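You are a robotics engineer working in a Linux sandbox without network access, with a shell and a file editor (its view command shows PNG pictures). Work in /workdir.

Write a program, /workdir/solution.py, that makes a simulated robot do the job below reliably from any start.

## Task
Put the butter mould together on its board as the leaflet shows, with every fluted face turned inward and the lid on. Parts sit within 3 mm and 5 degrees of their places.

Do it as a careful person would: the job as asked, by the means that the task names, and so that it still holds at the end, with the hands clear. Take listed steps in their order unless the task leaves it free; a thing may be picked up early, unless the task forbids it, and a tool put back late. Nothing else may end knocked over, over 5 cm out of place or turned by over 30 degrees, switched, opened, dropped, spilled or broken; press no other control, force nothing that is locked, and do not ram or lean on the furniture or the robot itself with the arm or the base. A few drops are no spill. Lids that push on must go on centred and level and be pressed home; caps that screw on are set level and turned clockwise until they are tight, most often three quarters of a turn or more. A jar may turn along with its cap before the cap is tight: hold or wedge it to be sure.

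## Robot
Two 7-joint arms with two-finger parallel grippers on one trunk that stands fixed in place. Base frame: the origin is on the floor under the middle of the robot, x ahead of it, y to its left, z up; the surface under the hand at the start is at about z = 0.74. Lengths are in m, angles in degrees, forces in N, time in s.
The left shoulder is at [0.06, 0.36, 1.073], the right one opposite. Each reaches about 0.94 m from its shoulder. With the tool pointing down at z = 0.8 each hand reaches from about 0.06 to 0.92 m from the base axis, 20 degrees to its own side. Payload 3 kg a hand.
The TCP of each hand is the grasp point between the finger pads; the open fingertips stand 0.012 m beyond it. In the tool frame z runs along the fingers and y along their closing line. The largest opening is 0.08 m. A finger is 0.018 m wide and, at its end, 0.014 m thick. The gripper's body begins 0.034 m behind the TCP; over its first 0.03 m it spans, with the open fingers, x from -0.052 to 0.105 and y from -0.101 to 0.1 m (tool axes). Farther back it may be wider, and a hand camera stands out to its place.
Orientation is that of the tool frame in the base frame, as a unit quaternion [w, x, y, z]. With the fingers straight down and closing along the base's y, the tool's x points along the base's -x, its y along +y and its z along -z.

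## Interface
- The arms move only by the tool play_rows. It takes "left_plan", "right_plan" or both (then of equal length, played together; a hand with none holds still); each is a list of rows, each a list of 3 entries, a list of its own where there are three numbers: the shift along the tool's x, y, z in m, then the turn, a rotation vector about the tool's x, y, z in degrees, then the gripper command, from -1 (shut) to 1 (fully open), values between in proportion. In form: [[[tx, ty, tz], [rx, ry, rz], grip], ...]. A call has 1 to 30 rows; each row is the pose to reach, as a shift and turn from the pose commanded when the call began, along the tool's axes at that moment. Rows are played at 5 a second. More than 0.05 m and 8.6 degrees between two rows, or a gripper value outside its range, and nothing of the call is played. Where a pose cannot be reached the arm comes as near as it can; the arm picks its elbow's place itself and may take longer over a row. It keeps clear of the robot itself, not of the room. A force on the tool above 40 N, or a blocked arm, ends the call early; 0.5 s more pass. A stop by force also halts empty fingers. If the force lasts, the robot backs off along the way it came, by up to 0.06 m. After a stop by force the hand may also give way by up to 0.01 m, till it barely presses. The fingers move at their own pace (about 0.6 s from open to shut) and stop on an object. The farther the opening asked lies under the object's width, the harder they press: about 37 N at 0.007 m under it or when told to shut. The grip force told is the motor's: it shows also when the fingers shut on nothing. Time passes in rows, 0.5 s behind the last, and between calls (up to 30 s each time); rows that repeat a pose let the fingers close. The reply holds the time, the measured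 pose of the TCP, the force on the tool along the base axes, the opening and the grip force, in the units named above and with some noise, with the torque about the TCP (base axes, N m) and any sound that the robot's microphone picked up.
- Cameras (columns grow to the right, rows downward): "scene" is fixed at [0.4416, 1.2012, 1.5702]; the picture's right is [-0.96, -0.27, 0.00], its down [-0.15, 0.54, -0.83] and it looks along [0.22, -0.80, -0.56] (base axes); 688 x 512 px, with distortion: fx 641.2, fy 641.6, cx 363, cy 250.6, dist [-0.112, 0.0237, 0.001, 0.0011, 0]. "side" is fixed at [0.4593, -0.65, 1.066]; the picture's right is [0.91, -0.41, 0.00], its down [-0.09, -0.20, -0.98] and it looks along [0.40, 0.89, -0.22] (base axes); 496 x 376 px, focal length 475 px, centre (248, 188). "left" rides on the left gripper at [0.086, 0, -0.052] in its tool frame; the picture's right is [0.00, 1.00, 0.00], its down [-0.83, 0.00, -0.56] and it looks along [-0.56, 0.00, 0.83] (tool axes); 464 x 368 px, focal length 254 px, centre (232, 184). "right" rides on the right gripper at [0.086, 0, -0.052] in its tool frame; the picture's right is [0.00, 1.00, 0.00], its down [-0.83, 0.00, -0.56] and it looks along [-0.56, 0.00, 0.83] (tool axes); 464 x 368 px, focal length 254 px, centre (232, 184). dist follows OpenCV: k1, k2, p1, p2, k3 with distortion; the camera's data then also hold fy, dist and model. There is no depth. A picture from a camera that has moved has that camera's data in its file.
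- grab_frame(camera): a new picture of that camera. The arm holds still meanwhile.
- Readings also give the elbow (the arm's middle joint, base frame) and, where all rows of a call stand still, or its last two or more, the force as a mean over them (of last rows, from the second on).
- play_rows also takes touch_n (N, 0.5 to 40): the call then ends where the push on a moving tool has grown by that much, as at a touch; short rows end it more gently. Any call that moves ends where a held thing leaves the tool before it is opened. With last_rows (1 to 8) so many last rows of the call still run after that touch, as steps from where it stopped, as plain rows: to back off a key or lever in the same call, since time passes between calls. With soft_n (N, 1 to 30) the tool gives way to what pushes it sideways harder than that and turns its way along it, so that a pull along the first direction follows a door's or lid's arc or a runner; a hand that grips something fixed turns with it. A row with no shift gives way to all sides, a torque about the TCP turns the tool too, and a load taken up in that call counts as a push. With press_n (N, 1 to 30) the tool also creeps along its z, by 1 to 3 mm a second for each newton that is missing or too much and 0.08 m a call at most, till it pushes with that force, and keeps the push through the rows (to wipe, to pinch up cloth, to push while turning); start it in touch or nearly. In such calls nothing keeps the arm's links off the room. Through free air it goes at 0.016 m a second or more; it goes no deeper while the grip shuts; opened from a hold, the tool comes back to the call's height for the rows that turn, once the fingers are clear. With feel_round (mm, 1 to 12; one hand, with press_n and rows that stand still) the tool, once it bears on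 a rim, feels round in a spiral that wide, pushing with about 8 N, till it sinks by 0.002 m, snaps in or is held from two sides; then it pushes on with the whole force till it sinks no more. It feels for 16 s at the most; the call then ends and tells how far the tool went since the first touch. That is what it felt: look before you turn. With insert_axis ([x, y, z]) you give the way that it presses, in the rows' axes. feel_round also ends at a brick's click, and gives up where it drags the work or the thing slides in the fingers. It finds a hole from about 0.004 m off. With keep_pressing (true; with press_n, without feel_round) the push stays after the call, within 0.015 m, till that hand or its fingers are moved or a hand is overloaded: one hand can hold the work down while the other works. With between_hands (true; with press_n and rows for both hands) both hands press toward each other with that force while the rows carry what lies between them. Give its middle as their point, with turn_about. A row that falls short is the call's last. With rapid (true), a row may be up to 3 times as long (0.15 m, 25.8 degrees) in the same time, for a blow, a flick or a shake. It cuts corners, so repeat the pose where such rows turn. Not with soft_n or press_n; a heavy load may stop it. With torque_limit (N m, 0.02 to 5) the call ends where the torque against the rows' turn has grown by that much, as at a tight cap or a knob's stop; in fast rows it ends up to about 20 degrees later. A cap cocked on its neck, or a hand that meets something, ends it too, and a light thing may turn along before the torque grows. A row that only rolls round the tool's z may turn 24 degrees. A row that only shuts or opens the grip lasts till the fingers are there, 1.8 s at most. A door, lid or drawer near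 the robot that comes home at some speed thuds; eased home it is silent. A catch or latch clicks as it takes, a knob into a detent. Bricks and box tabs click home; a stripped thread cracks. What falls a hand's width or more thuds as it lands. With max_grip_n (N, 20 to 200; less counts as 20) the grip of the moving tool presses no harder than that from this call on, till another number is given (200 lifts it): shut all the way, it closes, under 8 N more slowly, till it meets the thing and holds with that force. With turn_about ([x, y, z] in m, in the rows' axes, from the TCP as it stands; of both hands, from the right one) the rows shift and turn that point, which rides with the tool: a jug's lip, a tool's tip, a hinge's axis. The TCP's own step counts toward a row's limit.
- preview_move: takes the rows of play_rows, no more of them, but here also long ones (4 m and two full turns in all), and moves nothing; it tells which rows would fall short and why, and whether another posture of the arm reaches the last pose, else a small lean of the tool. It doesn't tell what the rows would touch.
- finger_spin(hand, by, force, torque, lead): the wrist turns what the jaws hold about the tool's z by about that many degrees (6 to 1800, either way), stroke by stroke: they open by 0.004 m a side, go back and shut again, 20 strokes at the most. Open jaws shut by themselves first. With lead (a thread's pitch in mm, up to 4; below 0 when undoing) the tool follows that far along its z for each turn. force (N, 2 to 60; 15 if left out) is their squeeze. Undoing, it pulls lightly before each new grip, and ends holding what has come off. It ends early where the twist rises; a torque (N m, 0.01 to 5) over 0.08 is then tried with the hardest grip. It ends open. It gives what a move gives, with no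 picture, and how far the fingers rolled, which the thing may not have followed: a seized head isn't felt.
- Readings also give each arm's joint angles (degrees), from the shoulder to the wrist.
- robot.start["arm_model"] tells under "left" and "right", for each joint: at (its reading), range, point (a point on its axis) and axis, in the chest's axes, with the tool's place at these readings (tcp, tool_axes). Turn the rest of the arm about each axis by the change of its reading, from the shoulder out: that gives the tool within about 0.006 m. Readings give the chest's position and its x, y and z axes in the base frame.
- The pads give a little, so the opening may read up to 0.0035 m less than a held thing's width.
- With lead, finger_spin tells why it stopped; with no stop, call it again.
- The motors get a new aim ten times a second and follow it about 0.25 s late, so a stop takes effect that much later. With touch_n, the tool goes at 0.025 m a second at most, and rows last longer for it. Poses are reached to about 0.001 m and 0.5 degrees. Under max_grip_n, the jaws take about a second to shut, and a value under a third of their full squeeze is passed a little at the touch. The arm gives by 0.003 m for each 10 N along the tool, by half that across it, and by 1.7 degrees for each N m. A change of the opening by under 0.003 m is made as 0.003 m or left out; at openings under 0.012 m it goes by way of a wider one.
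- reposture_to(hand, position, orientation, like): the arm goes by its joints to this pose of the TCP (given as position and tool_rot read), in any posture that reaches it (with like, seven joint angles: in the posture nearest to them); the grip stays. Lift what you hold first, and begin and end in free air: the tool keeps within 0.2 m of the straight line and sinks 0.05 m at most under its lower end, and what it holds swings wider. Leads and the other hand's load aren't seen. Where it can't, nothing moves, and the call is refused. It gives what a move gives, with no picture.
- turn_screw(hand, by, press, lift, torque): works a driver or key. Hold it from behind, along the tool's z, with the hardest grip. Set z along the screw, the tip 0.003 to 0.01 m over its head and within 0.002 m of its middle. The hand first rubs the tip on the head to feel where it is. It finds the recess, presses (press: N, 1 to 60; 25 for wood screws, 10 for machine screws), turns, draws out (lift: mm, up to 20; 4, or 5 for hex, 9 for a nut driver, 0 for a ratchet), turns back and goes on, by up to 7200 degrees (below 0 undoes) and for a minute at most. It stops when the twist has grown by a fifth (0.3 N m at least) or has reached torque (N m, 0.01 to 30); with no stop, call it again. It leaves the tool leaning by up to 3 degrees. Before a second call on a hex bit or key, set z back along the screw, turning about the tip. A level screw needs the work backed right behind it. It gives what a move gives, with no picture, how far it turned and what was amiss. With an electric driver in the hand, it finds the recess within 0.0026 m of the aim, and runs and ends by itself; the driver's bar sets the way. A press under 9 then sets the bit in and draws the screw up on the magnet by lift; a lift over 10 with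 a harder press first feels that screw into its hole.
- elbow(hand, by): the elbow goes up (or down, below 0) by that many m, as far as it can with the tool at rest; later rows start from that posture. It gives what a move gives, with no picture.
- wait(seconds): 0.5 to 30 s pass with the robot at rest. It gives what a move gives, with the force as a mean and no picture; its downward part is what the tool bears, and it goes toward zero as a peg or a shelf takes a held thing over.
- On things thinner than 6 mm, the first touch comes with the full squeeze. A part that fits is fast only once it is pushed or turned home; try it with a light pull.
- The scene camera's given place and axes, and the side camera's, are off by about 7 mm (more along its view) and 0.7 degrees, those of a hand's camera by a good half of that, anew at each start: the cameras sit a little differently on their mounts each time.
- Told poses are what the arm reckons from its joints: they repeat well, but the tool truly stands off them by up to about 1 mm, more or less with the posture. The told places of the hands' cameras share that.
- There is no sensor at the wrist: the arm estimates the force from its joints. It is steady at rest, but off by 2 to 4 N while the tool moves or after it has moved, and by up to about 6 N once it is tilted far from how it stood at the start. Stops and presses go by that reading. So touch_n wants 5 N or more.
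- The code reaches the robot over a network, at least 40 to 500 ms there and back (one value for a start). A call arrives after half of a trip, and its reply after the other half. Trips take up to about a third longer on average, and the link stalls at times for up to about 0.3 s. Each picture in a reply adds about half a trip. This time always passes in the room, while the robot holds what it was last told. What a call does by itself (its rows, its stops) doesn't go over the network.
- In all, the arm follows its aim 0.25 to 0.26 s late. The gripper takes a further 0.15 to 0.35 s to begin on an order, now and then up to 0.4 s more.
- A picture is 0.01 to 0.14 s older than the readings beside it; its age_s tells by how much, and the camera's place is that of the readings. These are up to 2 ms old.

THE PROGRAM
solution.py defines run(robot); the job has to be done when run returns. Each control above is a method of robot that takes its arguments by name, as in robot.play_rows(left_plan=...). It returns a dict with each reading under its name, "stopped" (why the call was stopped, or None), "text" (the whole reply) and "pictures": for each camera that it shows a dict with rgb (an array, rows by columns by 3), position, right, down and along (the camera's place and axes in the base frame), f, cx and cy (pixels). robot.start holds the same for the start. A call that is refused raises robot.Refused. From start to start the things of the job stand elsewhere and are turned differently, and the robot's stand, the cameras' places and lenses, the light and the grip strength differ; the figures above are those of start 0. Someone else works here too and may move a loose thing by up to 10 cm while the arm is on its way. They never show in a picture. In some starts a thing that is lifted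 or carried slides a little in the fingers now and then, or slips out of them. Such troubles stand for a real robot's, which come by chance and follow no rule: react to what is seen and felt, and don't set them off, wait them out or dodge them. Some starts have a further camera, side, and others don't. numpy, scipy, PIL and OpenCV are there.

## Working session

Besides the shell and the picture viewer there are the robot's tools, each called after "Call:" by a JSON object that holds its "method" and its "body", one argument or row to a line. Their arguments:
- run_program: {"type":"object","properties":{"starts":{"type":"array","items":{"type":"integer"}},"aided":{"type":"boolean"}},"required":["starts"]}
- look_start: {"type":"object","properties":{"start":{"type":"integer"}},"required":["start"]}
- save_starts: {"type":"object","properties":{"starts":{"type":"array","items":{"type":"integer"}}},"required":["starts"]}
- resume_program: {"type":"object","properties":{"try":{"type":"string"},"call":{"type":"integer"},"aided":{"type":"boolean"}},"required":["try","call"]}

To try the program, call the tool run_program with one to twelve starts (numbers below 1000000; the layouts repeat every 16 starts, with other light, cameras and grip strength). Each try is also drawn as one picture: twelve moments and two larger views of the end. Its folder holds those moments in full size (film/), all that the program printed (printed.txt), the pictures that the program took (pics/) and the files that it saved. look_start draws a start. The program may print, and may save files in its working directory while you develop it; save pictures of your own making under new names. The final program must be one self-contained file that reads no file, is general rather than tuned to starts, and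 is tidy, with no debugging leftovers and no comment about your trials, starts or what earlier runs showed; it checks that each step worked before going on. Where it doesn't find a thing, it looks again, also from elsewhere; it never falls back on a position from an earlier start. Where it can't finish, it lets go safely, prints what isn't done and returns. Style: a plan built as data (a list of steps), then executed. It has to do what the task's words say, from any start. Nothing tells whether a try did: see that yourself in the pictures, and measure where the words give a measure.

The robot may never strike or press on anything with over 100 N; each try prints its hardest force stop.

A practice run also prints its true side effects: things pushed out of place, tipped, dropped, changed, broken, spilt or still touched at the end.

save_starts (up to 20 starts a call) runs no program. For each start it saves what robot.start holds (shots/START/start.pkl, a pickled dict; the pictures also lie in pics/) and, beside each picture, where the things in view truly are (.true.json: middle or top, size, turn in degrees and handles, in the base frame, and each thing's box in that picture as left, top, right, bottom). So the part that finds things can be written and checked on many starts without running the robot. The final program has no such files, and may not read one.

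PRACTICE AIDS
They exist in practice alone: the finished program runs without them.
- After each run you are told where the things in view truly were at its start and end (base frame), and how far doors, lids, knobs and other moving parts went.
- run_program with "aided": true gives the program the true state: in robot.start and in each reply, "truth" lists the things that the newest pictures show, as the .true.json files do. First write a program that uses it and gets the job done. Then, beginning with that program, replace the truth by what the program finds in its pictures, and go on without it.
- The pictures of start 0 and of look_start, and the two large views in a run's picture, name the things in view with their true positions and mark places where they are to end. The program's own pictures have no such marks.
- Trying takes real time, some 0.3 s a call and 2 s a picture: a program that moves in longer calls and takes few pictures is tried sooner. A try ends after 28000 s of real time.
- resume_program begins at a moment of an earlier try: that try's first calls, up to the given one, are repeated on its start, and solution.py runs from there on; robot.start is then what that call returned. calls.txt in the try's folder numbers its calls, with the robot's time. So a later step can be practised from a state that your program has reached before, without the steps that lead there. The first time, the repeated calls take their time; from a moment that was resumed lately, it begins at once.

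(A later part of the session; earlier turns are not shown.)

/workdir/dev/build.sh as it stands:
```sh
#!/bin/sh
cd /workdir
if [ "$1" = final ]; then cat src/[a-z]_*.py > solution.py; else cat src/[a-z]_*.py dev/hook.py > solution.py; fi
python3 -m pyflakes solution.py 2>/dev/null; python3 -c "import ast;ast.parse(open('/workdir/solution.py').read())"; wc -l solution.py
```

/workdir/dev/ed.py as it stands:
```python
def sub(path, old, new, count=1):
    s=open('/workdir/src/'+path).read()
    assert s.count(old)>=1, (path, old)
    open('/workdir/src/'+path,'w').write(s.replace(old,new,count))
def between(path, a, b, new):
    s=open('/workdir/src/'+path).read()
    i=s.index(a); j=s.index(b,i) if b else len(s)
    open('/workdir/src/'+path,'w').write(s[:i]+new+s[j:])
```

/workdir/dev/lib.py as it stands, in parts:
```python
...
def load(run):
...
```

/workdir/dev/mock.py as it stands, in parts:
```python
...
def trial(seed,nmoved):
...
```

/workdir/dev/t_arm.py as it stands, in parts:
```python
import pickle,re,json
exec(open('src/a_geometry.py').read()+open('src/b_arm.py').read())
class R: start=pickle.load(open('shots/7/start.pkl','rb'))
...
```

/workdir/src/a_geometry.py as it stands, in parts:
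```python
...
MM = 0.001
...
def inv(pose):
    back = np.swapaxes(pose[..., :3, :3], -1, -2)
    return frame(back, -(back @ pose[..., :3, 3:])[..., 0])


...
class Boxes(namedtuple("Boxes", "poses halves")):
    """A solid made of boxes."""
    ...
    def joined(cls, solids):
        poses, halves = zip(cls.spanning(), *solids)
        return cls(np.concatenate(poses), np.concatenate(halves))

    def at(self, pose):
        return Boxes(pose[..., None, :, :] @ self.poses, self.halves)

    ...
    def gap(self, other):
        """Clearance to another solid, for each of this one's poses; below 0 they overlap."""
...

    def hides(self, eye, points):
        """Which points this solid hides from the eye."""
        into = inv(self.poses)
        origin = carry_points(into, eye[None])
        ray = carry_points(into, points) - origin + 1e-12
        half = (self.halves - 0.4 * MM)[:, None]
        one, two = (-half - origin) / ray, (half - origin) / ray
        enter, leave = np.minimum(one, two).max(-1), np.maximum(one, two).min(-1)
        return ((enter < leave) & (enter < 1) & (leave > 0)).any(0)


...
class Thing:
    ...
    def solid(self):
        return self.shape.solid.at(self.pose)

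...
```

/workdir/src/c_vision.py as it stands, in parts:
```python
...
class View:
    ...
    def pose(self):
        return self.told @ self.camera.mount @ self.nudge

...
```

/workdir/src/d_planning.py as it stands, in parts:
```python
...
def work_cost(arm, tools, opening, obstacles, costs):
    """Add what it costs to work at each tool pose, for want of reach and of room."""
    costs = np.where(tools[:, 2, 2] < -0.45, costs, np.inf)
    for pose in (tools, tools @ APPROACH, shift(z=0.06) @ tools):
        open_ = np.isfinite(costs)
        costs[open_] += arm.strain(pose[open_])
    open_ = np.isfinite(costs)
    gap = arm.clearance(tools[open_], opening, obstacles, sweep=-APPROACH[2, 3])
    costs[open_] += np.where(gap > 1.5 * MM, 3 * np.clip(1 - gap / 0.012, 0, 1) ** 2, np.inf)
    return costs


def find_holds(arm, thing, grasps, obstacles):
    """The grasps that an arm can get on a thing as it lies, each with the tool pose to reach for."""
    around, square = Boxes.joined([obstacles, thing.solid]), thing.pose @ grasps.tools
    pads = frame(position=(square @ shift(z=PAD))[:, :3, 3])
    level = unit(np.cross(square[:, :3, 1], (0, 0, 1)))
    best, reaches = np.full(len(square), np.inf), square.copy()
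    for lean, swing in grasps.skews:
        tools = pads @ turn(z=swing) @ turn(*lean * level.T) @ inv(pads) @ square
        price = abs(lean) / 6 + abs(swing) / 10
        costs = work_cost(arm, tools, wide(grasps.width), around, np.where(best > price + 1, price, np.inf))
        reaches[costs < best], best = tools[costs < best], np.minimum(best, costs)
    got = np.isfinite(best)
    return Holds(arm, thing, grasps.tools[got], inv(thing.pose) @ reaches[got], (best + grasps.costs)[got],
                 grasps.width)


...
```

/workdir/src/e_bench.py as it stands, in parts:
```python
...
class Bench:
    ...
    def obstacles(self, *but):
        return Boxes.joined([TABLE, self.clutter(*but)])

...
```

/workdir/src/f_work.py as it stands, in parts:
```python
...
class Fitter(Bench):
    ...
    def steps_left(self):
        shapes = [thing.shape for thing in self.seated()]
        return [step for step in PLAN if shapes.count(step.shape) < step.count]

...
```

View /workdir/dev/m.png

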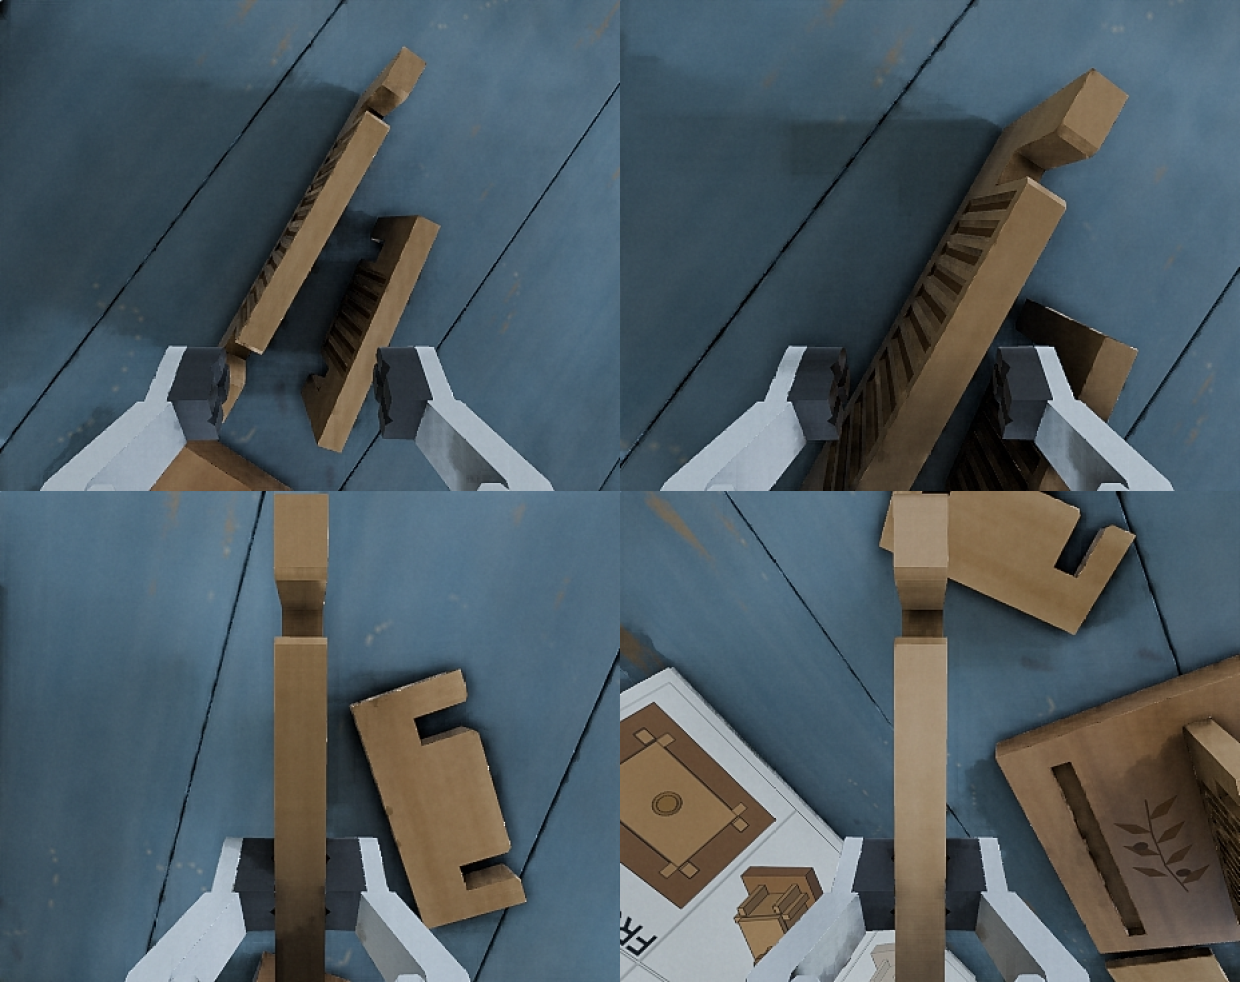

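```bash
cd /workdir; cat > /tmp/e.py <<'E'
exec(open('/workdir/dev/ed.py').read())
sub('a_geometry.py','''    def hides(self, eye, points):''','''    def clear_of(self, other):
        """Those of the boxes that don't touch another solid."""
        clear = [other.gap(Boxes(pose[None], half[None])) > 3 * MM for pose, half in zip(*self)]
        return Boxes(self.poses[clear], self.halves[clear])

    def hides(self, eye, points):''')
sub('d_planning.py','''    """The grasps that an arm can get on a thing as it lies, each with the tool pose to reach for."""
    around, square = Boxes.joined([obstacles, thing.solid]), thing.pose @ grasps.tools
''','''    """The grasps that an arm can get on a thing as it lies, each with the tool pose to reach for.

    A skew is only allowed where the thing hits nothing as the jaws turn it square.
    """
    around, neighbours = Boxes.joined([obstacles, thing.solid]), obstacles.clear_of(thing.solid)
    square = thing.pose @ grasps.tools
''')
sub('d_planning.py','''        reaches[costs < best], best =''','''        open_ = np.flatnonzero(np.isfinite(costs))
        costs[open_[thing.shape.solid.at(tools[open_] @ inv(grasps.tools[open_])).gap(neighbours) < 3 * MM]] = np.inf
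        reaches[costs < best], best =''')
E
python3 /tmp/e.py; cat dev/mock.py | head -70
```

```text
# kinematic mock: planning only
exec(open('/workdir/dev/lib.py').read())
import io,contextlib
LAY=pickle.load(open('/workdir/dev/layouts.pkl','rb'))
class MockRobot:
    class Refused(Exception): pass
    def __init__(s,start): s.start=dict(start); s.r=dict(start); s.F=None; s.calls=0
    def play_rows(s,**k):
        s.calls+=1
        h='left' if 'left_plan' in k else 'right'; rows=k[h+'_plan']; arm=[a for a in s.F.arms if a.name==h][0]
        P=arm.pose@untwist([r[0]+r[1] for r in rows]); Q=np.concatenate([[arm.pose],P])
        st=twist(inv(Q[:-1])@Q[1:])
        if norm(st[:,:3]).max()>.05 or norm(st[:,3:]).max()>8.6: raise s.Refused('row too long')
        x,y,z,w=Rotation.from_matrix(P[-1,:3,:3]).as_quat()
        o=(rows[-1][2]+1)*.04
        return {h+'_position':P[-1,:3,3].tolist(),h+'_tool_rot':[w,x,y,z],h+'_width':max(o,s.F.w if o==0 else 0),'stopped':None}
Arm.look=lambda self:None
_feel=Arm.feel
class M(Fitter):
    w=0
    def survey(s):
        for arm in sorted(s.arms,key=lambda a:a is not s.busy):
            arm.opening=.08
            for x,y,heading,lean in SURVEYS[0]: s.travel(arm,shift(x,arm.side*y,1.04)@turn(z=arm.side*heading)@POINT_DOWN@turn(y=lean))
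    def confirm(s,*a): pass
    def track_held(s,*a): pass
    def track_mould(s,*a): pass
    def face(s,t): t.faced=True
    def take(s,m): s.w=m.width; s.trace.append(f'{m.arm.name[0]}{m.thing.shape.name[:5]}{m.cost:.0f}'); Fitter.take(s,m)
    def drag(s,d):
        s.w=0; s.trace.append('DRAG'); _,arm,t,tools=d; arm.opening=0; s.travel(arm,shift(z=.015)@tools[0]@APPROACH)
        t.pose=tools[-1]@inv(tools[0])@t.pose; arm.play(np.concatenate([glide(arm.pose,tools[-1]),glide(tools[-1],shift(z=.015)@tools[-1]@APPROACH)]))
    def seat(s,arm,seat,step): t=arm.held; Fitter.seat(s,arm,seat,step); t.pose=s.board.pose@seat
    def put_away(s,arm):
        t=arm.held; arm.feel=lambda *a,**k:arm.play(glide(arm.pose,shift(z=-.04)@arm.pose)); Fitter.put_away(s,arm); del arm.feel
    def inspect(s,t):
        f=bearing(-t.pose[:3,1]); s.look_at(t.middle,f)
def trial(seed,nmoved):
    rng=np.random.default_rng(seed); start,things,leaflet=LAY[seed%16]
    R=MockRobot(start); F=M(R); R.F=F; F.trace=[]; F.leaflet=[Boxes(*l) for l in leaflet]
    F.things=[Thing(BYNAME[n],p.copy(),f) for n,p,f in things]
    for t in F.things:
        if not t.faced: t.pose=t.pose@turn(z=180*rng.integers(2))
    moved=[]
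    for t in rng.choice(np.array(F.things,object),nmoved,replace=False):
        for _ in range(50):
            a=rng.uniform(0,6.28); p=shift(*rng.uniform(.04,.1)*np.array([np.cos(a),np.sin(a)]))@t.pose@turn(z=rng.uniform(-10,10))
            if t.shape.solid.at(p).gap(F.clutter(t))>.005 and min(norm(p[:2,3]-arm.shoulder[:2]) for arm in F.arms)<.9: t.pose=p; moved.append((t.shape.name,p[:2,3].round(2).tolist())); break
    out=io.StringIO(); t0=time.time()
    with contextlib.redirect_stdout(out): finish(F)
    lines=out.getvalue().splitlines()
    if lines or F.steps_left() or len(F.trace)>7: print(seed,'LEFT' if F.steps_left() else 'ok',len(F.steps_left()),moved,*F.trace[:14],sorted(set(lines)),f'{time.time()-t0:.0f}s',flush=True)
    return F
if __name__=='__main__':
    MOST_MOVES=14
    for seed in range(*map(int,sys.argv[1:4])): trial(seed,seed//16%2+1)
    print('done')
```

```bash
cd /workdir; cat > /tmp/e.py <<'E'
exec(open('/workdir/dev/ed.py').read())
sub('d_planning.py','''        open_ = np.flatnonzero(np.isfinite(costs))
        costs[open_[thing.shape.solid.at(tools[open_] @ inv(grasps.tools[open_])).gap(neighbours) < 3 * MM]] = np.inf
''','''        open_ = np.isfinite(costs)
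        squared = thing.shape.solid.at(tools[open_] @ inv(grasps.tools[open_]))
        costs[open_] += np.where(squared.gap(neighbours) > 3 * MM, 0, np.inf)
''')
E
python3 /tmp/e.py; export OMP_NUM_THREADS=1; (timeout 560 python3 dev/mock.py 0 120 2 > /tmp/m0.txt 2>&1 &) ; timeout 560 python3 dev/mock.py 1 120 2 > /tmp/m1.txt 2>&1; sleep 5; cat /tmp/m0.txt /tmp/m1.txt | cut -c1-260
```

```text
done
done
```

```bash
cd /workdir; cat > dev/t106b.py <<'E'
import sys; sys.path.insert(0,'/workdir/dev')
src=open('/workdir/dev/mock.py').read().split("if __name__")[0]; exec(src)
log,S=pickle.load(open(f'/workdir/runs/029_start106/log.pkl','rb'))
s=S[1]
LAY={0:(log[0][2],s['things'],s['leaflet'])}
MOST_MOVES=14
F=trial(0,0); print(F.trace, len(F.steps_left()))
E
OMP_NUM_THREADS=1 python3 dev/t106b.py; python3 - <<'E'
import pickle
log,S=pickle.load(open('/workdir/runs/029_start106/log.pkl','rb'))
print([s['call'] for s in S[:4]], [len(s['things']) for s in S[:4]])
E
```

```text
['llong 0', 'rlong 12', 'lshort0', 'rshort0', 'llid1'] 0
[1, 17, 38, 64] [0, 6, 6, 6]
```

```bash
cd /workdir; cat src/c_vision.py; cat dev/lint.py
```

```text
# ---------------------------------------------------------------- seeing

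# How a thing may have moved: the spread of a twist (shift, turn) about a frame.
Freedom = namedtuple("Freedom", "frame spread")
Outline = namedtuple("Outline", "points pixels normals outer rim")
MOUNT_SPREAD = np.array([3 * MM, 3 * MM, 6 * MM, 0.4, 0.4, 0.4])
POSTURE_SPREAD = np.array([0.4 * MM] * 3 + [0.05] * 3)
NOISE = np.random.default_rng(0)


def resting(thing, slack, angle):
    """The freedom to slide and turn on a level top."""
    return Freedom(shift(*thing.middle), np.array([slack, slack, 1e-6, 1e-4, 1e-4, angle]))


def tumbling(thing, slack, angle):
    """The freedom to shift and turn every way."""
    return Freedom(shift(*thing.middle), np.repeat([slack, angle], 3))


def lookup(image, pixels):
    """An image's values at (..., 2) pixel places; 0 outside it."""
    flat = pixels.reshape(-1, 2).astype(np.float32)
    padded = np.concatenate([flat, np.zeros((512 - len(flat) % 512, 2), np.float32)]).reshape(-1, 512, 2)
    values = cv2.remap(image, padded, None, cv2.INTER_LINEAR)
    return values.reshape((-1,) + image.shape[2:])[:len(flat)].reshape(pixels.shape[:-1] + image.shape[2:])


class Camera:
    """What has been learnt of a camera: how it sits on its mount, and the table's tone in it."""

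    def __init__(self):
        self.mount, self.tones = np.eye(4), []


class View:
    """A picture with its camera's place. The solid 'hand' is the gripper that shows in it."""

    def __init__(self, camera, picture, hand):
        self.camera, self.hand, self.nudge = camera, hand, np.eye(4)
        axes = np.stack([picture["right"], picture["down"], picture["along"]], 1)
        self.told = frame(Rotation.from_matrix(axes).as_matrix(), picture["position"])
        self.focal, self.centre = picture["f"], np.array([picture["cx"], picture["cy"]]) - 0.5
        rgb = np.asarray(picture["rgb"], np.float32)
        self.size = np.array(rgb.shape[1::-1])
        red, _, blue = cv2.split(cv2.GaussianBlur(rgb, (0, 0), 0.8))
        self.tone, self.light = np.log((red + 2) / (blue + 2)), rgb.mean(2)
        self.channels = np.dstack([rgb[..., 0] - rgb[..., 2], self.light]) * (100 / np.median(self.light))
        self.clear = ~self.cover(hand, 4)

    @property
    def pose(self):
        return self.told @ self.camera.mount @ self.nudge

    def project(self, points):
        local = carry_points(inv(self.pose), points)
        return local[..., :2] / np.maximum(local[..., 2:], 1e-3) * self.focal + self.centre

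    def shows(self, pixels, border=3):
        return ((pixels >= border) & (pixels < self.size - 1 - border)).all(-1)

    def cover(self, solid, margin):
        """The pixels that a solid covers, with a margin."""
        mask = np.zeros(self.size[::-1], np.uint8)
        for pose, half in zip(*solid):
            corners = self.project(carry_points(pose, grid(*[(-1, 1)] * 3).T * half))
            cv2.fillConvexPoly(mask, cv2.convexHull(np.clip(corners, -5e3, 5e3).round().astype(np.int32)), 1)
        return cv2.dilate(mask, np.ones((2 * margin + 1,) * 2, np.uint8)) > 0

    def disregard(self, solid):
        """Stop searching the pixels that look toward a solid."""
        slants = (np.indices(self.size).T - self.centre) / self.focal
        far = carry_points(self.pose, 2 * np.insert(slants.reshape(-1, 2), 2, 1, axis=1))
        self.clear &= ~solid.hides(self.pose[:3, 3], far).reshape(self.clear.shape)

    def note_table_tone(self):
        spots = self.project(grid(np.arange(0.45, 0.95, 0.01), np.arange(-0.45, 0.5, 0.01), [TABLE_Z]).T)
        spots = spots[lookup(self.clear.astype(np.float32), spots) > 0.5]
        self.camera.tones.append(np.percentile(lookup(self.tone, spots), 40))

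    def wood(self, known=()):
        """1 where the picture shows wood that the known things don't explain, -1 where it shows the table."""
        tone = self.tone - np.median(self.camera.tones)
        wood = (tone > 0.7) & ~self.cover(Boxes.joined(thing.solid for thing in known), 2)
        return (wood * 1.0 - (tone < 0.3)).astype(np.float32) * (self.clear & (self.light > 18))

    def unknown_edges(self, known):
        """The edges that the known things don't explain, as complex numbers of twice their normal's angle."""
        smooth = cv2.GaussianBlur(self.channels, (0, 0), 0.8)
        edges = ((cv2.Sobel(smooth, -1, 1, 0) + 1j * cv2.Sobel(smooth, -1, 0, 1)) ** 2).sum(2) / 16
        strongest = np.sqrt(cv2.dilate(abs(edges), np.ones((5, 5)))) + 1e-3
        unknown = self.clear.astype(np.uint8)
        for outline in (self.outline(thing, known) for thing in known):
            reach = 3 * MM * self.focal / norm(outline.points - self.pose[:3, 3])
            runs = unit(outline.normals)[:, ::-1] * (1, -1) * reach[:, None]
            dashes = np.stack([outline.pixels - runs, outline.pixels + runs], 1)
            cv2.polylines(unknown, dashes.round().astype(np.int32), False, 0, 4)
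        return edges / strongest ** 2 * np.clip((strongest - 4) / 12, 0, 1) * unknown

    def outline(self, thing, others):
        """The samples on a thing's edges that should show. A normal is one step: a pixel, or more if near."""
        edges, eye = thing.shape.edges, self.pose[:3, 3]
        sight = carry_points(inv(thing.pose), eye[None]) - edges.points
        a, b = dot(edges.face_a, unit(sight)), dot(edges.face_b, unit(sight))
        outer = np.where(edges.rim, a > 0, (a > 0) != (b > 0))
        crease = (np.minimum(a, b) > 0.2) & (norm(sight) < 0.13)
        outward = np.where(edges.rim[:, None], edges.face_b, edges.face_a + edges.face_b)
        points = carry_points(thing.pose, edges.points)
        pixels = self.project(points)
        run, out = (self.project(carry_points(thing.pose, edges.points + 0.1 * MM * way)) - pixels
                    for way in (edges.along, outward))
        normals = unit(run)[:, ::-1] * (1, -1)
        steps = np.maximum(1, 0.75 * MM * self.focal / norm(sight))
        normals *= np.where(dot(normals, out) < 0, -steps, steps)[:, None]
        keep = (outer | crease) & self.shows(pixels) & (abs(dot(edges.along, unit(sight))) < 0.97)
        front = Boxes.joined([self.hand, *[other.solid for other in others if other is not thing]])
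        front = Boxes.joined([Boxes(front.poses, front.halves + 0.7 * MM), thing.solid])
        telling = carry_points(thing.pose, edges.points + MM * outward * edges.rim[:, None])
        keep[keep] = ~front.hides(eye, telling[keep])
        return Outline(points[keep], pixels[keep], normals[keep], outer[keep], edges.rim[keep])

    def edge_strength(self, outline, offsets):
        """How much of an edge lies at each offset along the samples' normals."""
        normals = outline.normals[:, None, None]
        spots = (outline.pixels[:, None, None] + normals * offsets[:, None, None]
                 + normals[..., ::-1] * (1, -1) * np.array([-1.5, 0, 1.5])[:, None])
        drop = (lookup(self.channels, spots - normals) - lookup(self.channels, spots + normals)).mean(2)
        warm, light = drop[..., 0], drop[..., 1]
        light = np.where(outline.rim[:, None], np.maximum(light, 0), light)
        strength = np.where(outline.outer[:, None],
                            np.hypot(np.maximum(warm, 0), 0.6 * light) + 0.5 * np.minimum(warm, 0), 0.6 * abs(light))
        return np.maximum(strength, 0) * self.shows(spots[:, :, 1], 2)

    def nearest_edges(self, outline, reach):
        """For each sample: the offset of the edge nearby, in steps, and how far to trust it."""
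        offsets = np.arange(-reach - 0.5, reach + 0.6, 0.25)
        strength = self.edge_strength(outline, offsets)
        peaks = (strength[:, 1:-1] >= strength[:, :-2]) & (strength[:, 1:-1] > strength[:, 2:])
        best = (peaks * strength[:, 1:-1] * np.exp(-0.5 * (offsets[1:-1] / reach) ** 2)).argmax(1)
        rows = np.arange(len(best))
        before, at, after = (strength[rows, best + k] for k in range(3))
        offset = offsets[best + 1] + 0.125 * np.clip((before - after) / (before - 2 * at + after - 1e-6), -1, 1)
        return offset, peaks[rows, best] * np.clip((at - 5) / 20, 0, 1)

    def slopes(self, outline, about):
        """Steps that each sample moves along its normal for each unit of a twist about a frame."""
        local = carry_points(inv(self.pose), outline.points)
        across, depth = outline.normals / norm(outline.normals)[:, None] ** 2, local[:, 2:]
        pull = np.hstack([across, -dot(across, local[:, :2])[:, None] / depth]) * self.focal / depth
        pull = pull @ self.pose[:3, :3].T @ about[:3, :3]
        return np.hstack([pull, np.radians(np.cross(carry_points(inv(about), outline.points), pull))])


def displace(thing, about, six):
    thing.pose = about @ untwist(six) @ inv(about) @ thing.pose


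def seek(views, thing, freedom, others):
    """Bring a thing's pose near the best match of its edges, anywhere within its freedom."""
    for scale in (1, 0.5, 0.25, 0.1):
        trials = NOISE.normal(size=(2500, 6)) * freedom.spread * scale
        trials[0] = 0
        score = -0.5 * (trials / freedom.spread) ** 2 @ np.full(6, 0.3)
        for view in views:
            outline = view.outline(thing, others)
            if len(outline.points):
                moved = trials @ view.slopes(outline, freedom.frame).T
                reach = int(np.clip(3 * moved.std(), 3, 60))
                strength = np.minimum(view.edge_strength(outline, np.arange(-reach, reach + 1.0)) / 40, 1)
                strength = cv2.GaussianBlur(strength, (0, 1), max(0.5, reach / 14))
                index = np.clip(np.round(moved).astype(int) + reach, 0, 2 * reach)
                score += (strength / (strength.max() + 1e-6))[np.arange(len(strength)), index].sum(1)
        displace(thing, freedom.frame, trials[score.argmax()])


def fit(views, freedoms, others, calibrate=False, reaches=(3, 2, 1.5, 1.5)):
    """Fit the things' edges to the pictures; with calibrate, the cameras' mounts as well."""
    spreads = {thing: freedom.spread for thing, freedom in freedoms.items()}
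    totals = {thing: np.zeros(6) for thing in freedoms}
    for view in views if calibrate else ():
        spreads[view], totals[view] = POSTURE_SPREAD, twist(view.nudge)
        spreads[view.camera], totals[view.camera] = MOUNT_SPREAD, twist(view.camera.mount)
    place = {key: slice(6 * i, 6 * i + 6) for i, key in enumerate(spreads)}
    prior = np.concatenate(list(spreads.values())) ** -2.0
    for reach in reaches:
        slopes, offsets, trusts = [np.zeros((0, len(prior)))], [[]], [[]]
        for view, (thing, freedom) in product(views, freedoms.items()):
            outline = view.outline(thing, others)
            offset, trust = view.nearest_edges(outline, reach)
            rows = np.zeros((len(offset), len(prior)))
            rows[:, place[thing]] = view.slopes(outline, freedom.frame)
            if calibrate:
                rows[:, place[view]] = rows[:, place[view.camera]] = -view.slopes(outline, view.pose)
            slopes.append(rows), offsets.append(offset), trusts.append(trust * np.where(outline.outer, 1, 0.5))
        slopes, offsets, trusts = map(np.concatenate, (slopes, offsets, trusts))
        step, total = np.zeros(len(prior)), np.concatenate(list(totals.values()))
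        for width in (reach, reach / 2, reach / 3):
            weighted = slopes.T * trusts / (1 + ((offsets - slopes @ step) / width) ** 2)
            step = np.linalg.solve(weighted @ slopes + np.diag(prior), weighted @ offsets - prior * total)
        for key, where in place.items():
            totals[key] = totals[key] + step[where]
            if key in freedoms:
                displace(key, freedoms[key].frame, step[where])
            else:
                setattr(key, "nudge" if key in views else "mount", untwist(totals[key]))


def match(views, thing, others):
    """How well the pictures bear a thing's pose out (1 at best), and by how many samples."""
    hits = spills = count = 0
    for view in views:
        outline = view.outline(thing, others)
        offset, trust = view.nearest_edges(outline, 2)
        inside = lookup(view.wood(), outline.pixels - 2.5 * outline.normals)
        hits += ((abs(offset) < 1.1) * np.minimum(2 * trust, 1))[outline.outer].sum()
        spills += (inside[outline.outer] < -0.5).sum()
        count += outline.outer.sum()
    return (hits - 2 * spills) / max(count, 12), count


def support(view, thing, others):
    """The evidence for a thing's pose in one picture, summed over its edges."""
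    outline = view.outline(thing, others)
    offset, trust = view.nearest_edges(outline, 2)
    spilt = outline.outer & (lookup(view.wood(), outline.pixels - 2.5 * outline.normals) < -0.5)
    return (np.minimum(2 * trust, 1) * np.exp(-(offset / 1.1) ** 2) - spilt - 0.3).sum()


def settle(views, thing, freedom, others):
    """Seek and fit one thing. Returns its match."""
    seek(views, thing, freedom, others)
    fit(views, {thing: freedom}, others)
    return match(views, thing, others)[0]


def track(views, thing, freedom, others, enough=0.6):
    """Follow a thing that may have shifted. Returns whether it was found; if not, it stays as it was."""
    before = thing.pose
    fit(views, {thing: freedom}, others)
    best = match(views, thing, others)[0], thing.pose
    for scale in (1, 3):
        if best[0] < 0.88:
            thing.pose = before
            quality = settle(views, thing, Freedom(freedom.frame, freedom.spread * scale), others)
            best = max(best, (quality - 0.02 * scale, thing.pose), key=lambda found: found[0])
    thing.pose = best[1] if best[0] > enough else before
    return best[0] > enough


def knob_side(views, lid, others):
    """The lid's pose or that pose upside down, whichever puts the knob where the pictures show it."""
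    others = [other for other in others if other is not lid]
    poses = lid.pose, lid.pose @ shift(z=0.0282) @ turn(x=180)
    return max(poses, key=lambda pose: 5 * pose[2, 2] + sum(support(view, Thing(KNOB, pose), others) for view in views))


def fluting(views, thing, others):
    """Above 0 where a wall's +y face shows flutes or its other face none; near 0 if unseen."""
    length, _, height = thing.shape.size
    half = length / 2 - 0.036
    verdict = 0
    for view, side in product(views, (1, -1)):
        local = grid(np.linspace(-half, half, 60), [side * 0.006], height - np.linspace(0.01, 0.03, 5)).T
        points = carry_points(thing.pose, local)
        pixels = view.project(points)
        pitch = norm(pixels[-5] - pixels[0]) / (2 * half) * 0.0087
        slant = side * unit(view.pose[:3, 3] - thing.middle) @ thing.pose[:3, 1]
        front = Boxes.joined([view.hand, *[other.solid for other in others if other is not thing]])
        seen = (view.shows(pixels) & ~front.hides(view.pose[:3, 3], points)).reshape(60, 5).all(0)
        if slant < 0.3 or pitch < 3.5 or norm(pixels[4] - pixels[0]) < 4 or seen.sum() < 3:
            continue
        stripes = np.log(lookup(view.light, pixels).reshape(60, 5)[:, seen].mean(1) + 5)
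        ripple = stripes - cv2.GaussianBlur(stripes[None], (0, 1), 0.005 / (2 * half / 59))[0]
        verdict += side * np.clip(np.log(np.median(abs(ripple)) / 0.03 + 1e-6), -1, 1)
    return verdict


# ---------------------------------------------------------------- finding

CELL = 0.0025
MAP_X, MAP_Y = np.arange(0.33, 1.12, CELL), np.arange(-0.65, 0.7, CELL)


def wood_map(views, woods, z):
    """For each cell of a level plane: near 1 if all views see wood there, below 0 if some see table."""
    cells = np.stack(np.broadcast_arrays(MAP_X[:, None], MAP_Y, z), -1)
    seen = np.array([lookup(wood, view.project(cells)) for view, wood in zip(views, woods)])
    wood, table = np.maximum(seen, 0).sum(0), np.maximum(-seen, 0).sum(0)
    return (wood - 2.5 * table) / (wood + table + 1)


def find_table_top(views):
    """The outline of the table top, as far as it is seen, as a polygon of (x, y) places."""
    bare = wood_map(views, [view.wood() for view in views], TABLE_Z) < -0.5
    bare = cv2.morphologyEx(bare.astype(np.uint8), cv2.MORPH_OPEN, np.ones((15, 15)))
    patches, _ = cv2.findContours(bare, cv2.RETR_EXTERNAL, cv2.CHAIN_APPROX_SIMPLE)
    j, i = cv2.convexHull(max(patches, key=cv2.contourArea))[:, 0].T
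    return np.stack([MAP_X[i], MAP_Y[j]], 1).astype(np.float32)


def rectangles(level, length, width, count):
    """The places (x, y, yaw) where a rectangle of wood fits a map best."""
    radius = int(np.hypot(length, width) / 2 / CELL) + 6
    x, y = np.mgrid[-radius:radius + 1, -radius:radius + 1] * CELL
    yaws, scores = np.arange(0, 180, 4), []
    for yaw in np.radians(yaws):
        beyond = np.maximum(abs(x * np.cos(yaw) + y * np.sin(yaw)) - length / 2,
                            abs(y * np.cos(yaw) - x * np.sin(yaw)) - width / 2)
        inside, ring = beyond < 0, (beyond > 0.002) & (beyond < 0.012)
        scores.append(cv2.filter2D(level, -1, (inside / inside.sum() - 0.5 * ring / ring.sum()).astype(np.float32)))
    best, which = np.max(scores, 0), np.argmax(scores, 0)
    for _ in range(count):
        i, j = np.unravel_index(best.argmax(), best.shape)
        if best[i, j] > 0.15:
            yield MAP_X[i], MAP_Y[j], yaws[which[i, j]]
        best[max(i - 8, 0):i + 9, max(j - 8, 0):j + 9] = -1


def find_on_table(views, shape, known):
    """Guesses at a part that rests on the table, from the wood that the known things don't explain."""
    woods = [view.wood(known) for view in views]
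    for rest in rests(shape)[0] if shape is LID else np.concatenate(rests(shape)):
        length, width, top = abs(rest[:3, :3]) @ shape.size
        for x, y, yaw in rectangles(wood_map(views, woods, TABLE_Z + top), length, width, 3):
            guess = Thing(shape, shift(x, y, TABLE_Z) @ turn(z=yaw) @ rest)
            settle(views, guess, resting(guess, 0.005, 3), known)
            yield guess


def edge_field(views, cells, known):
    """For each cell a matrix M: d M d tells how well the pictures agree on an unknown edge along d there."""
    field, same = np.zeros(cells.shape + (3,), np.float32), np.eye(3, dtype=np.float32)
    for view in views:
        edges, wood, pixels = view.unknown_edges(known), view.wood(known), view.project(cells)
        wood = np.where(cv2.dilate(wood, np.ones((5, 5))) < 0, -1, 0.3 * np.maximum(wood, 0))
        cos, sin, wood = np.split(lookup(np.dstack([edges.real, edges.imag, wood]).astype(np.float32), pixels), 3, -1)
        slants, axes = (pixels - view.centre) / view.focal, view.pose[:3, :3].T
        right, down = (unit(axes[i] - slants[..., [i]] * axes[2]).astype(np.float32) for i in range(2))
        field -= right[..., None] * (cos * right + sin * down)[..., None, :]
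        field -= down[..., None] * (sin * right - cos * down)[..., None, :]
        field += wood[..., None] * same
    for pose, half in zip(*Boxes.joined([TABLE, *[thing.solid for thing in known]])):
        field[(abs(carry_points(inv(pose), cells)) < half - CELL).all(-1)] = -1.5 * same
    return field


def find_anywhere(views, shape, known, near, count=60000):
    """Guesses at a part in any pose near a point: random poses climb toward the unknown edges."""
    corner = np.array([near[0] - 0.18, near[1] - 0.18, TABLE_Z - 0.01])
    field = edge_field(views, corner + CELL * np.moveaxis(np.indices((144, 144, 60), np.float32), 0, -1), known)
    middle = shift(z=(shape.edges.points[:, 2].min() + shape.edges.points[:, 2].max()) / 2)

    def score(poses, field, every):
        points = carry_points(poses @ inv(middle), shape.edges.points[::every])
        cells = np.moveaxis(np.round((points - corner) / CELL).astype(int), -1, 0)
        matrices = field.reshape(-1, 3, 3)[np.ravel_multi_index(cells, field.shape[:3], mode="clip")]
        along = (shape.edges.along[::every] @ np.swapaxes(poses[:, :3, :3], 1, 2)).astype(np.float32)
        return np.einsum("npi,npij,npj->n", along, matrices, along)

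    x, y = NOISE.normal(near[:2], 0.05, (count, 2)).T
    poses = (shift(x, y, TABLE_Z + NOISE.uniform(0.005, 0.1, count)) @ turn(z=NOISE.uniform(0, 360, count))
             @ turn(*NOISE.normal(size=(2, count)) * NOISE.choice((5, 15, 40), count))
             @ turn(x=NOISE.choice((0, 90), count)))
    for blur, kept, rounds, every in ((5, 3000, 40, 5), (2.5, 600, 60, 3), (1.2, 120, 120, 2)):
        blurred = gaussian_filter(field, [blur * MM / CELL] * 3 + [0, 0])
        poses = poses[np.argsort(-score(poses, blurred, every))[:kept]]
        scores = score(poses, blurred, every)
        for _ in range(rounds):
            steps = NOISE.normal(0, 2 * blur, (kept, 6)) * (NOISE.random((kept, 6)) < 0.35) * [MM, MM, MM, 1, 1, 1]
            tried = poses @ untwist(steps)
            tried_scores = score(tried, blurred, every)
            poses[tried_scores > scores], scores = tried[tried_scores > scores], np.maximum(scores, tried_scores)
    poses = poses[np.argsort(-scores)]
    distinct = ~np.tril(norm(poses[:, None, :3, 3] - poses[:, :3, 3]) < 3 * MM, -1).any(1)
    for pose, flip in product(poses[distinct][:8], turn(x=[0, 180])):
        guess = Thing(shape, pose @ flip @ inv(middle))
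        fit(views, {guess: tumbling(guess, 3 * MM, 3)}, known, reaches=(5, 3, 2, 1.5))
        yield guess


def find_leaflet(views):
    """The leaflet's solid in a list, found by its white border against the table; none if it isn't seen."""
    along = np.linspace(-0.2, 0.2, 15)
    rim = [(0, y, 0) for y in along] + [(0, y, z) for y in (-0.21, 0.21) for z in (0.02, 0.04, 0.06, 0.08)]
    inward = [(0, 0, 1)] * 15 + [(0, -y, 0) for y in (-1, 1) for _ in range(4)]
    whites = [np.where(view.clear & (view.wood() < 1), view.light / np.median(view.light), 0) for view in views]
    tables = [(view.wood() < 0) * np.clip(4 - 2.5 * white, 0, 1) for view, white in zip(views, whites)]
    whites = [np.clip(2.5 * white - 3, 0, 1) for white in whites]

    def border(poses, inside, outside):
        paper, beside = (carry_points(poses @ LEAFLET_LEAN, rim + np.multiply(inward, step))
                         for step in (inside, -outside))
        return sum((lookup(white, view.project(paper)) * lookup(table, view.project(beside))).sum(1)
                   for view, white, table in zip(views, whites, tables))

    x, y, yaw = grid(np.arange(0.75, 1.15, 0.008), np.arange(-0.45, 0.45, 0.015), np.arange(-30, 31, 3))
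    poses = shift(x, y, TABLE_Z) @ turn(z=yaw)
    score = border(poses, 0.007, 0.015)
    if score.max() < 20:
        return []
    x, y, yaw = grid(np.arange(-0.02, 0.021, 0.002), np.arange(-0.02, 0.021, 0.002), np.arange(-4, 4.1, 0.5))
    poses = poses[score.argmax()] @ shift(x, y) @ turn(z=yaw)
    return [LEAFLET.at(poses[sum(border(poses, step, step) for step in (0.002, 0.004, 0.008)).argmax()])]


import ast,collections
src=open('/workdir/solution.py').read(); tree=ast.parse(src)
for i,l in enumerate(src.splitlines(),1):
    if len(l)>120 or l!=l.rstrip(): print('long',i,len(l),l.strip()[:60])
use=collections.Counter()
for n in ast.walk(tree):
    if isinstance(n,ast.Name) and isinstance(n.ctx,ast.Load): use[n.id]+=1
    if isinstance(n,ast.Attribute) and isinstance(n.ctx,ast.Load): use[n.attr]+=1
for n in ast.walk(tree):
    if isinstance(n,(ast.FunctionDef,ast.ClassDef)) and not use[n.name] and n.name not in('run','__init__'): print('unused def',n.name)
    if isinstance(n,(ast.Import,ast.ImportFrom)):
        for a in n.names:
            if not use[a.asname or a.name]: print('unused import',a.name)
    if isinstance(n,ast.Attribute) and isinstance(n.ctx,ast.Store) and not use[n.attr]: print('unused attr',n.attr)
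    if isinstance(n,ast.FunctionDef):
        loads={m.id for m in ast.walk(n) if isinstance(m,ast.Name) and isinstance(m.ctx,ast.Load)}
        for m in ast.walk(n):
            name=m.id if isinstance(m,ast.Name) and isinstance(m.ctx,ast.Store) else m.arg if isinstance(m,ast.arg) else None
            if name and name not in loads and name not in('_','self'): print('unused local',n.name,name)
for n in tree.body:
    if isinstance(n,ast.Assign):
        for m in ast.walk(n):
            if isinstance(m,ast.Name) and isinstance(m.ctx,ast.Store) and not use[m.id]: print('unused global',m.id)
```

```bash
cd /workdir; dev/build.sh final; python3 dev/lint.py; grep -n -i -E "truth|pickle|open\(|import os|print\(" solution.py; md5sum solution.py; cp solution.py dev/final_v1.py; ls runs/029_start96
```

```text
1590 solution.py
1574:            print(f"Looking again: {trouble}.")
1588:        print(f"The hands are not back at rest: {trouble}.")
1590:        print(f"Not done: {step.task}.")
55abba8bfa75e02496d80236478a478d  solution.py
calls.txt
film
film.png
log.pkl
pics
printed.txt
solution.py
```

Call:
{"method": "run_program", "body": {
  "starts": [108,109,110,111,112,113,114,115,116,117,118,119]
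}}

```text
start 108: the program ran to its end; ended at 418 s after 168 calls; force stops 0; side effects: none; picture: runs/030_start108/film.png
truly, at the start (base frame, m): mould board middle [0.807, -0.06, 0.75], turned -52.0 degrees; long mould side middle [0.627, 0.207, 0.767], turned -82.0 degrees; long mould side middle [0.8, -0.285, 0.767], turned 118.0 degrees; short mould end middle [0.561, -0.036, 0.764], turned -149.0 degrees; short mould end middle [0.715, 0.254, 0.764], turned -79.0 degrees; mould lid middle [0.924, 0.246, 0.764], turned 118.0 degrees
truly, at the end (base frame, m): mould board middle [0.807, -0.059, 0.75], turned -51.0 degrees; long mould side middle [0.836, -0.037, 0.781], turned -51.0 degrees; long mould side middle [0.779, -0.082, 0.781], turned 129.0 degrees; short mould end middle [0.769, -0.012, 0.784], turned 39.0 degrees; short mould end middle [0.845, -0.107, 0.784], turned -141.0 degrees; mould lid middle [0.808, -0.06, 0.822], turned 129.0 degrees
Looking again: the lid is not where it was.

start 109: the program ran to its end; ended at 502 s after 192 calls; force stops 0; side effects: none; picture: runs/030_start109/film.png
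truly, at the start (base frame, m): mould board middle [0.587, -0.113, 0.75], turned 76.0 degrees; long mould side middle [0.603, 0.262, 0.767], turned -74.0 degrees; long mould side middle [0.811, -0.224, 0.767], turned 45.0 degrees; short mould end middle [0.768, -0.065, 0.764], turned -18.0 degrees; short mould end middle [0.624, 0.102, 0.764], turned -77.0 degrees; mould lid middle [0.806, 0.322, 0.764], turned -166.0 degrees
truly, at the end (base frame, m): mould board middle [0.585, -0.113, 0.75], turned 77.0 degrees; long mould side middle [0.621, -0.122, 0.781], turned -103.0 degrees; long mould side middle [0.55, -0.105, 0.781], turned 77.0 degrees; short mould end middle [0.6, -0.054, 0.784], turned -13.0 degrees; short mould end middle [0.571, -0.173, 0.784], turned 167.0 degrees; mould lid middle [0.585, -0.113, 0.822], turned -104.0 degrees; seal middle [0.71, -0.88, 0.747], turned -90.0 degrees
Looking again: the short end slipped out of the right hand.
Looking again: the short end slipped out of the left hand.

start 110: the program ran to its end; ended at 318 s after 115 calls; force stops 0; side effects: none; picture: runs/030_start110/film.png
truly, at the start (base frame, m): mould board middle [0.603, 0.038, 0.75], turned -55.0 degrees; long mould side middle [0.734, 0.293, 0.767], turned -61.0 degrees; long mould side middle [0.699, -0.214, 0.767], turned 75.0 degrees; short mould end middle [0.88, -0.101, 0.764], turned -63.0 degrees; short mould end middle [0.829, 0.203, 0.764], turned 119.0 degrees; mould lid middle [0.855, 0.348, 0.764], turned 95.0 degrees
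truly, at the end (base frame, m): mould board middle [0.601, 0.037, 0.75], turned -54.0 degrees; long mould side middle [0.63, 0.058, 0.781], turned -54.0 degrees; long mould side middle [0.571, 0.016, 0.781], turned 126.0 degrees; short mould end middle [0.636, -0.012, 0.784], turned -144.0 degrees; short mould end middle [0.565, 0.086, 0.784], turned 36.0 degrees; mould lid middle [0.601, 0.038, 0.822], turned 126.0 degrees; seal middle [0.71, -0.88, 0.747], turned -90.0 degrees

start 111: the program ran to its end; ended at 260 s after 118 calls; force stops 0; side effects: none; picture: runs/030_start111/film.png
truly, at the start (base frame, m): mould board middle [0.656, -0.027, 0.75], turned -11.0 degrees; long mould side middle [0.714, 0.169, 0.767], turned -94.0 degrees; long mould side middle [0.759, -0.283, 0.767], turned 96.0 degrees; short mould end middle [0.892, -0.185, 0.764], turned 128.0 degrees; short mould end middle [0.588, 0.194, 0.764], turned 166.0 degrees; mould lid middle [0.817, 0.299, 0.764], turned 53.0 degrees
truly, at the end (base frame, m): mould board middle [0.652, -0.028, 0.75], turned -11.0 degrees; long mould side middle [0.659, 0.007, 0.781], turned -11.0 degrees; long mould side middle [0.645, -0.064, 0.781], turned 169.0 degrees; short mould end middle [0.712, -0.04, 0.784], turned -101.0 degrees; short mould end middle [0.592, -0.017, 0.784], turned 79.0 degrees; mould lid middle [0.652, -0.028, 0.822], turned -11.0 degrees

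start 112: the program ran to its end; ended at 411 s after 163 calls; force stops 0; side effects: none; picture: runs/030_start112/film.png
truly, at the start (base frame, m): mould board middle [0.73, 0.197, 0.75], turned -179.0 degrees; long mould side middle [0.674, 0.385, 0.767], turned -95.0 degrees; long mould side middle [0.768, -0.098, 0.767], turned 47.0 degrees; short mould end middle [0.897, 0.047, 0.764], turned -149.0 degrees; short mould end middle [0.74, 0.055, 0.764], turned -130.0 degrees; mould lid middle [0.804, 0.472, 0.764], turned -99.0 degrees
truly, at the end (base frame, m): mould board middle [0.729, 0.196, 0.75], turned -179.0 degrees; long mould side middle [0.73, 0.16, 0.781], turned -179.0 degrees; long mould side middle [0.729, 0.232, 0.781], turned 1.0 degrees; short mould end middle [0.669, 0.195, 0.784], turned 91.0 degrees; short mould end middle [0.791, 0.197, 0.784], turned -89.0 degrees; mould lid middle [0.729, 0.196, 0.822], turned 1.0 degrees; seal middle [0.71, -0.78, 0.747], turned -90.0 degrees
Looking again: the lid is not where it was.
Looking again: the lid was not felt.

start 113: the program ran to its end; ended at 392 s after 160 calls; force stops 0; side effects: none; picture: runs/030_start113/film.png
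truly, at the start (base frame, m): mould board middle [0.791, -0.039, 0.75], turned 70.0 degrees; long mould side middle [0.769, 0.241, 0.767], turned -85.0 degrees; long mould side middle [0.84, -0.327, 0.767], turned 87.0 degrees; short mould end middle [0.76, -0.341, 0.764], turned -37.0 degrees; short mould end middle [0.607, 0.076, 0.764], turned 144.0 degrees; mould lid middle [0.864, 0.251, 0.764], turned 107.0 degrees
truly, at the end (base frame, m): mould board middle [0.788, -0.039, 0.75], turned 70.0 degrees; long mould side middle [0.822, -0.052, 0.781], turned -110.0 degrees; long mould side middle [0.754, -0.027, 0.781], turned 70.0 degrees; short mould end middle [0.81, 0.018, 0.784], turned -20.0 degrees; short mould end middle [0.767, -0.097, 0.784], turned 160.0 degrees; mould lid middle [0.788, -0.04, 0.822], turned 70.0 degrees
Looking again: the lid slipped out of the left hand.

start 114: the program ran to its end; ended at 312 s after 137 calls; force stops 0; side effects: none; picture: runs/030_start114/film.png
truly, at the start (base frame, m): mould board middle [0.775, 0.024, 0.75], turned 167.0 degrees; long mould side middle [0.845, 0.296, 0.767], turned -72.0 degrees; long mould side middle [0.843, -0.268, 0.767], turned 80.0 degrees; short mould end middle [0.667, -0.188, 0.764], turned 100.0 degrees; short mould end middle [0.549, 0.129, 0.764], turned 113.0 degrees; mould lid middle [0.948, 0.266, 0.764], turned 88.0 degrees
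truly, at the end (base frame, m): mould board middle [0.75, 0.021, 0.75], turned 167.0 degrees; long mould side middle [0.757, 0.057, 0.781], turned -13.0 degrees; long mould side middle [0.741, -0.013, 0.781], turned 167.0 degrees; short mould end middle [0.809, 0.009, 0.784], turned -103.0 degrees; short mould end middle [0.69, 0.035, 0.784], turned 77.0 degrees; mould lid middle [0.749, 0.022, 0.822], turned -13.0 degrees

start 115: the program ran to its end; ended at 295 s after 123 calls; force stops 0; side effects: none; picture: runs/030_start115/film.png
truly, at the start (base frame, m): mould board middle [0.73, -0.035, 0.75], turned 162.0 degrees; long mould side middle [0.707, 0.238, 0.767], turned -49.0 degrees; long mould side middle [0.786, -0.254, 0.767], turned 46.0 degrees; short mould end middle [0.88, -0.153, 0.764], turned 87.0 degrees; short mould end middle [0.794, 0.153, 0.764], turned 91.0 degrees; mould lid middle [0.921, 0.114, 0.764], turned 86.0 degrees
truly, at the end (base frame, m): mould board middle [0.729, -0.035, 0.75], turned 162.0 degrees; long mould side middle [0.74, -0.001, 0.781], turned -18.0 degrees; long mould side middle [0.717, -0.069, 0.781], turned 162.0 degrees; short mould end middle [0.787, -0.054, 0.784], turned -108.0 degrees; short mould end middle [0.671, -0.016, 0.784], turned 72.0 degrees; mould lid middle [0.729, -0.035, 0.822], turned -18.0 degrees

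start 116: the program ran to its end; ended at 380 s after 142 calls; force stops 0; side effects: none; picture: runs/030_start116/film.png
truly, at the start (base frame, m): mould board middle [0.711, 0.145, 0.75], turned -135.0 degrees; long mould side middle [0.656, 0.407, 0.767], turned -114.0 degrees; long mould side middle [0.801, -0.107, 0.767], turned 84.0 degrees; short mould end middle [0.593, -0.105, 0.764], turned 59.0 degrees; short mould end middle [0.895, 0.165, 0.764], turned 105.0 degrees; mould lid middle [0.84, 0.372, 0.764], turned 10.0 degrees
truly, at the end (base frame, m): mould board middle [0.709, 0.143, 0.75], turned -135.0 degrees; long mould side middle [0.735, 0.118, 0.781], turned -135.0 degrees; long mould side middle [0.683, 0.169, 0.781], turned 45.0 degrees; short mould end middle [0.666, 0.1, 0.784], turned 135.0 degrees; short mould end middle [0.752, 0.186, 0.784], turned -45.0 degrees; mould lid middle [0.709, 0.143, 0.822], turned 45.0 degrees; seal middle [0.71, -0.78, 0.747], turned -90.0 degrees
Looking again: the short end slipped out of the right hand.

start 117: the program ran to its end; ended at 308 s after 119 calls; force stops 0; side effects: none; picture: runs/030_start117/film.png
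truly, at the start (base frame, m): mould board middle [0.707, 0.062, 0.75], turned -176.0 degrees; long mould side middle [0.68, 0.238, 0.767], turned -110.0 degrees; long mould side middle [0.757, -0.129, 0.767], turned 50.0 degrees; short mould end middle [0.609, -0.12, 0.764], turned 124.0 degrees; short mould end middle [0.9, 0.1, 0.764], turned 38.0 degrees; mould lid middle [0.793, 0.382, 0.764], turned -85.0 degrees
truly, at the end (base frame, m): mould board middle [0.707, 0.062, 0.75], turned -175.0 degrees; long mould side middle [0.711, 0.026, 0.781], turned -176.0 degrees; long mould side middle [0.705, 0.097, 0.781], turned 4.0 degrees; short mould end middle [0.647, 0.057, 0.784], turned 95.0 degrees; short mould end middle [0.769, 0.066, 0.784], turned -85.0 degrees; mould lid middle [0.709, 0.062, 0.822], turned -176.0 degrees; seal middle [0.71, -0.88, 0.747], turned -90.0 degrees

start 118: the program ran to its end; ended at 356 s after 155 calls; force stops 0; side effects: none; picture: runs/030_start118/film.png
truly, at the start (base frame, m): mould board middle [0.724, 0.127, 0.75], turned 92.0 degrees; long mould side middle [0.757, 0.403, 0.767], turned -80.0 degrees; long mould side middle [0.789, -0.144, 0.767], turned 118.0 degrees; short mould end middle [0.656, -0.165, 0.764], turned 98.0 degrees; short mould end middle [0.584, 0.117, 0.764], turned -85.0 degrees; mould lid middle [0.884, 0.412, 0.764], turned 89.0 degrees
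truly, at the end (base frame, m): mould board middle [0.723, 0.13, 0.75], turned 92.0 degrees; long mould side middle [0.76, 0.131, 0.781], turned -88.0 degrees; long mould side middle [0.687, 0.129, 0.781], turned 92.0 degrees; short mould end middle [0.726, 0.069, 0.784], turned -178.0 degrees; short mould end middle [0.721, 0.191, 0.784], turned 2.0 degrees; mould lid middle [0.725, 0.13, 0.822], turned 92.0 degrees; seal middle [0.71, -0.78, 0.747], turned -90.0 degrees
Looking again: the board is not where it was.

start 119: the program ran to its end; ended at 286 s after 122 calls; force stops 0; side effects: none; picture: runs/030_start119/film.png
truly, at the start (base frame, m): mould board middle [0.54, 0.026, 0.75], turned 45.0 degrees; long mould side middle [0.702, 0.123, 0.767], turned -84.0 degrees; long mould side middle [0.857, -0.282, 0.767], turned 53.0 degrees; short mould end middle [0.882, -0.097, 0.764], turned -103.0 degrees; short mould end middle [0.617, 0.309, 0.764], turned 55.0 degrees; mould lid middle [0.81, 0.096, 0.764], turned -78.0 degrees
truly, at the end (base frame, m): mould board middle [0.538, 0.027, 0.75], turned 45.0 degrees; long mould side middle [0.564, 0.002, 0.781], turned -135.0 degrees; long mould side middle [0.512, 0.053, 0.781], turned 45.0 degrees; short mould end middle [0.495, -0.015, 0.784], turned 135.0 degrees; short mould end middle [0.581, 0.071, 0.784], turned -45.0 degrees; mould lid middle [0.538, 0.028, 0.822], turned 46.0 degrees
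```

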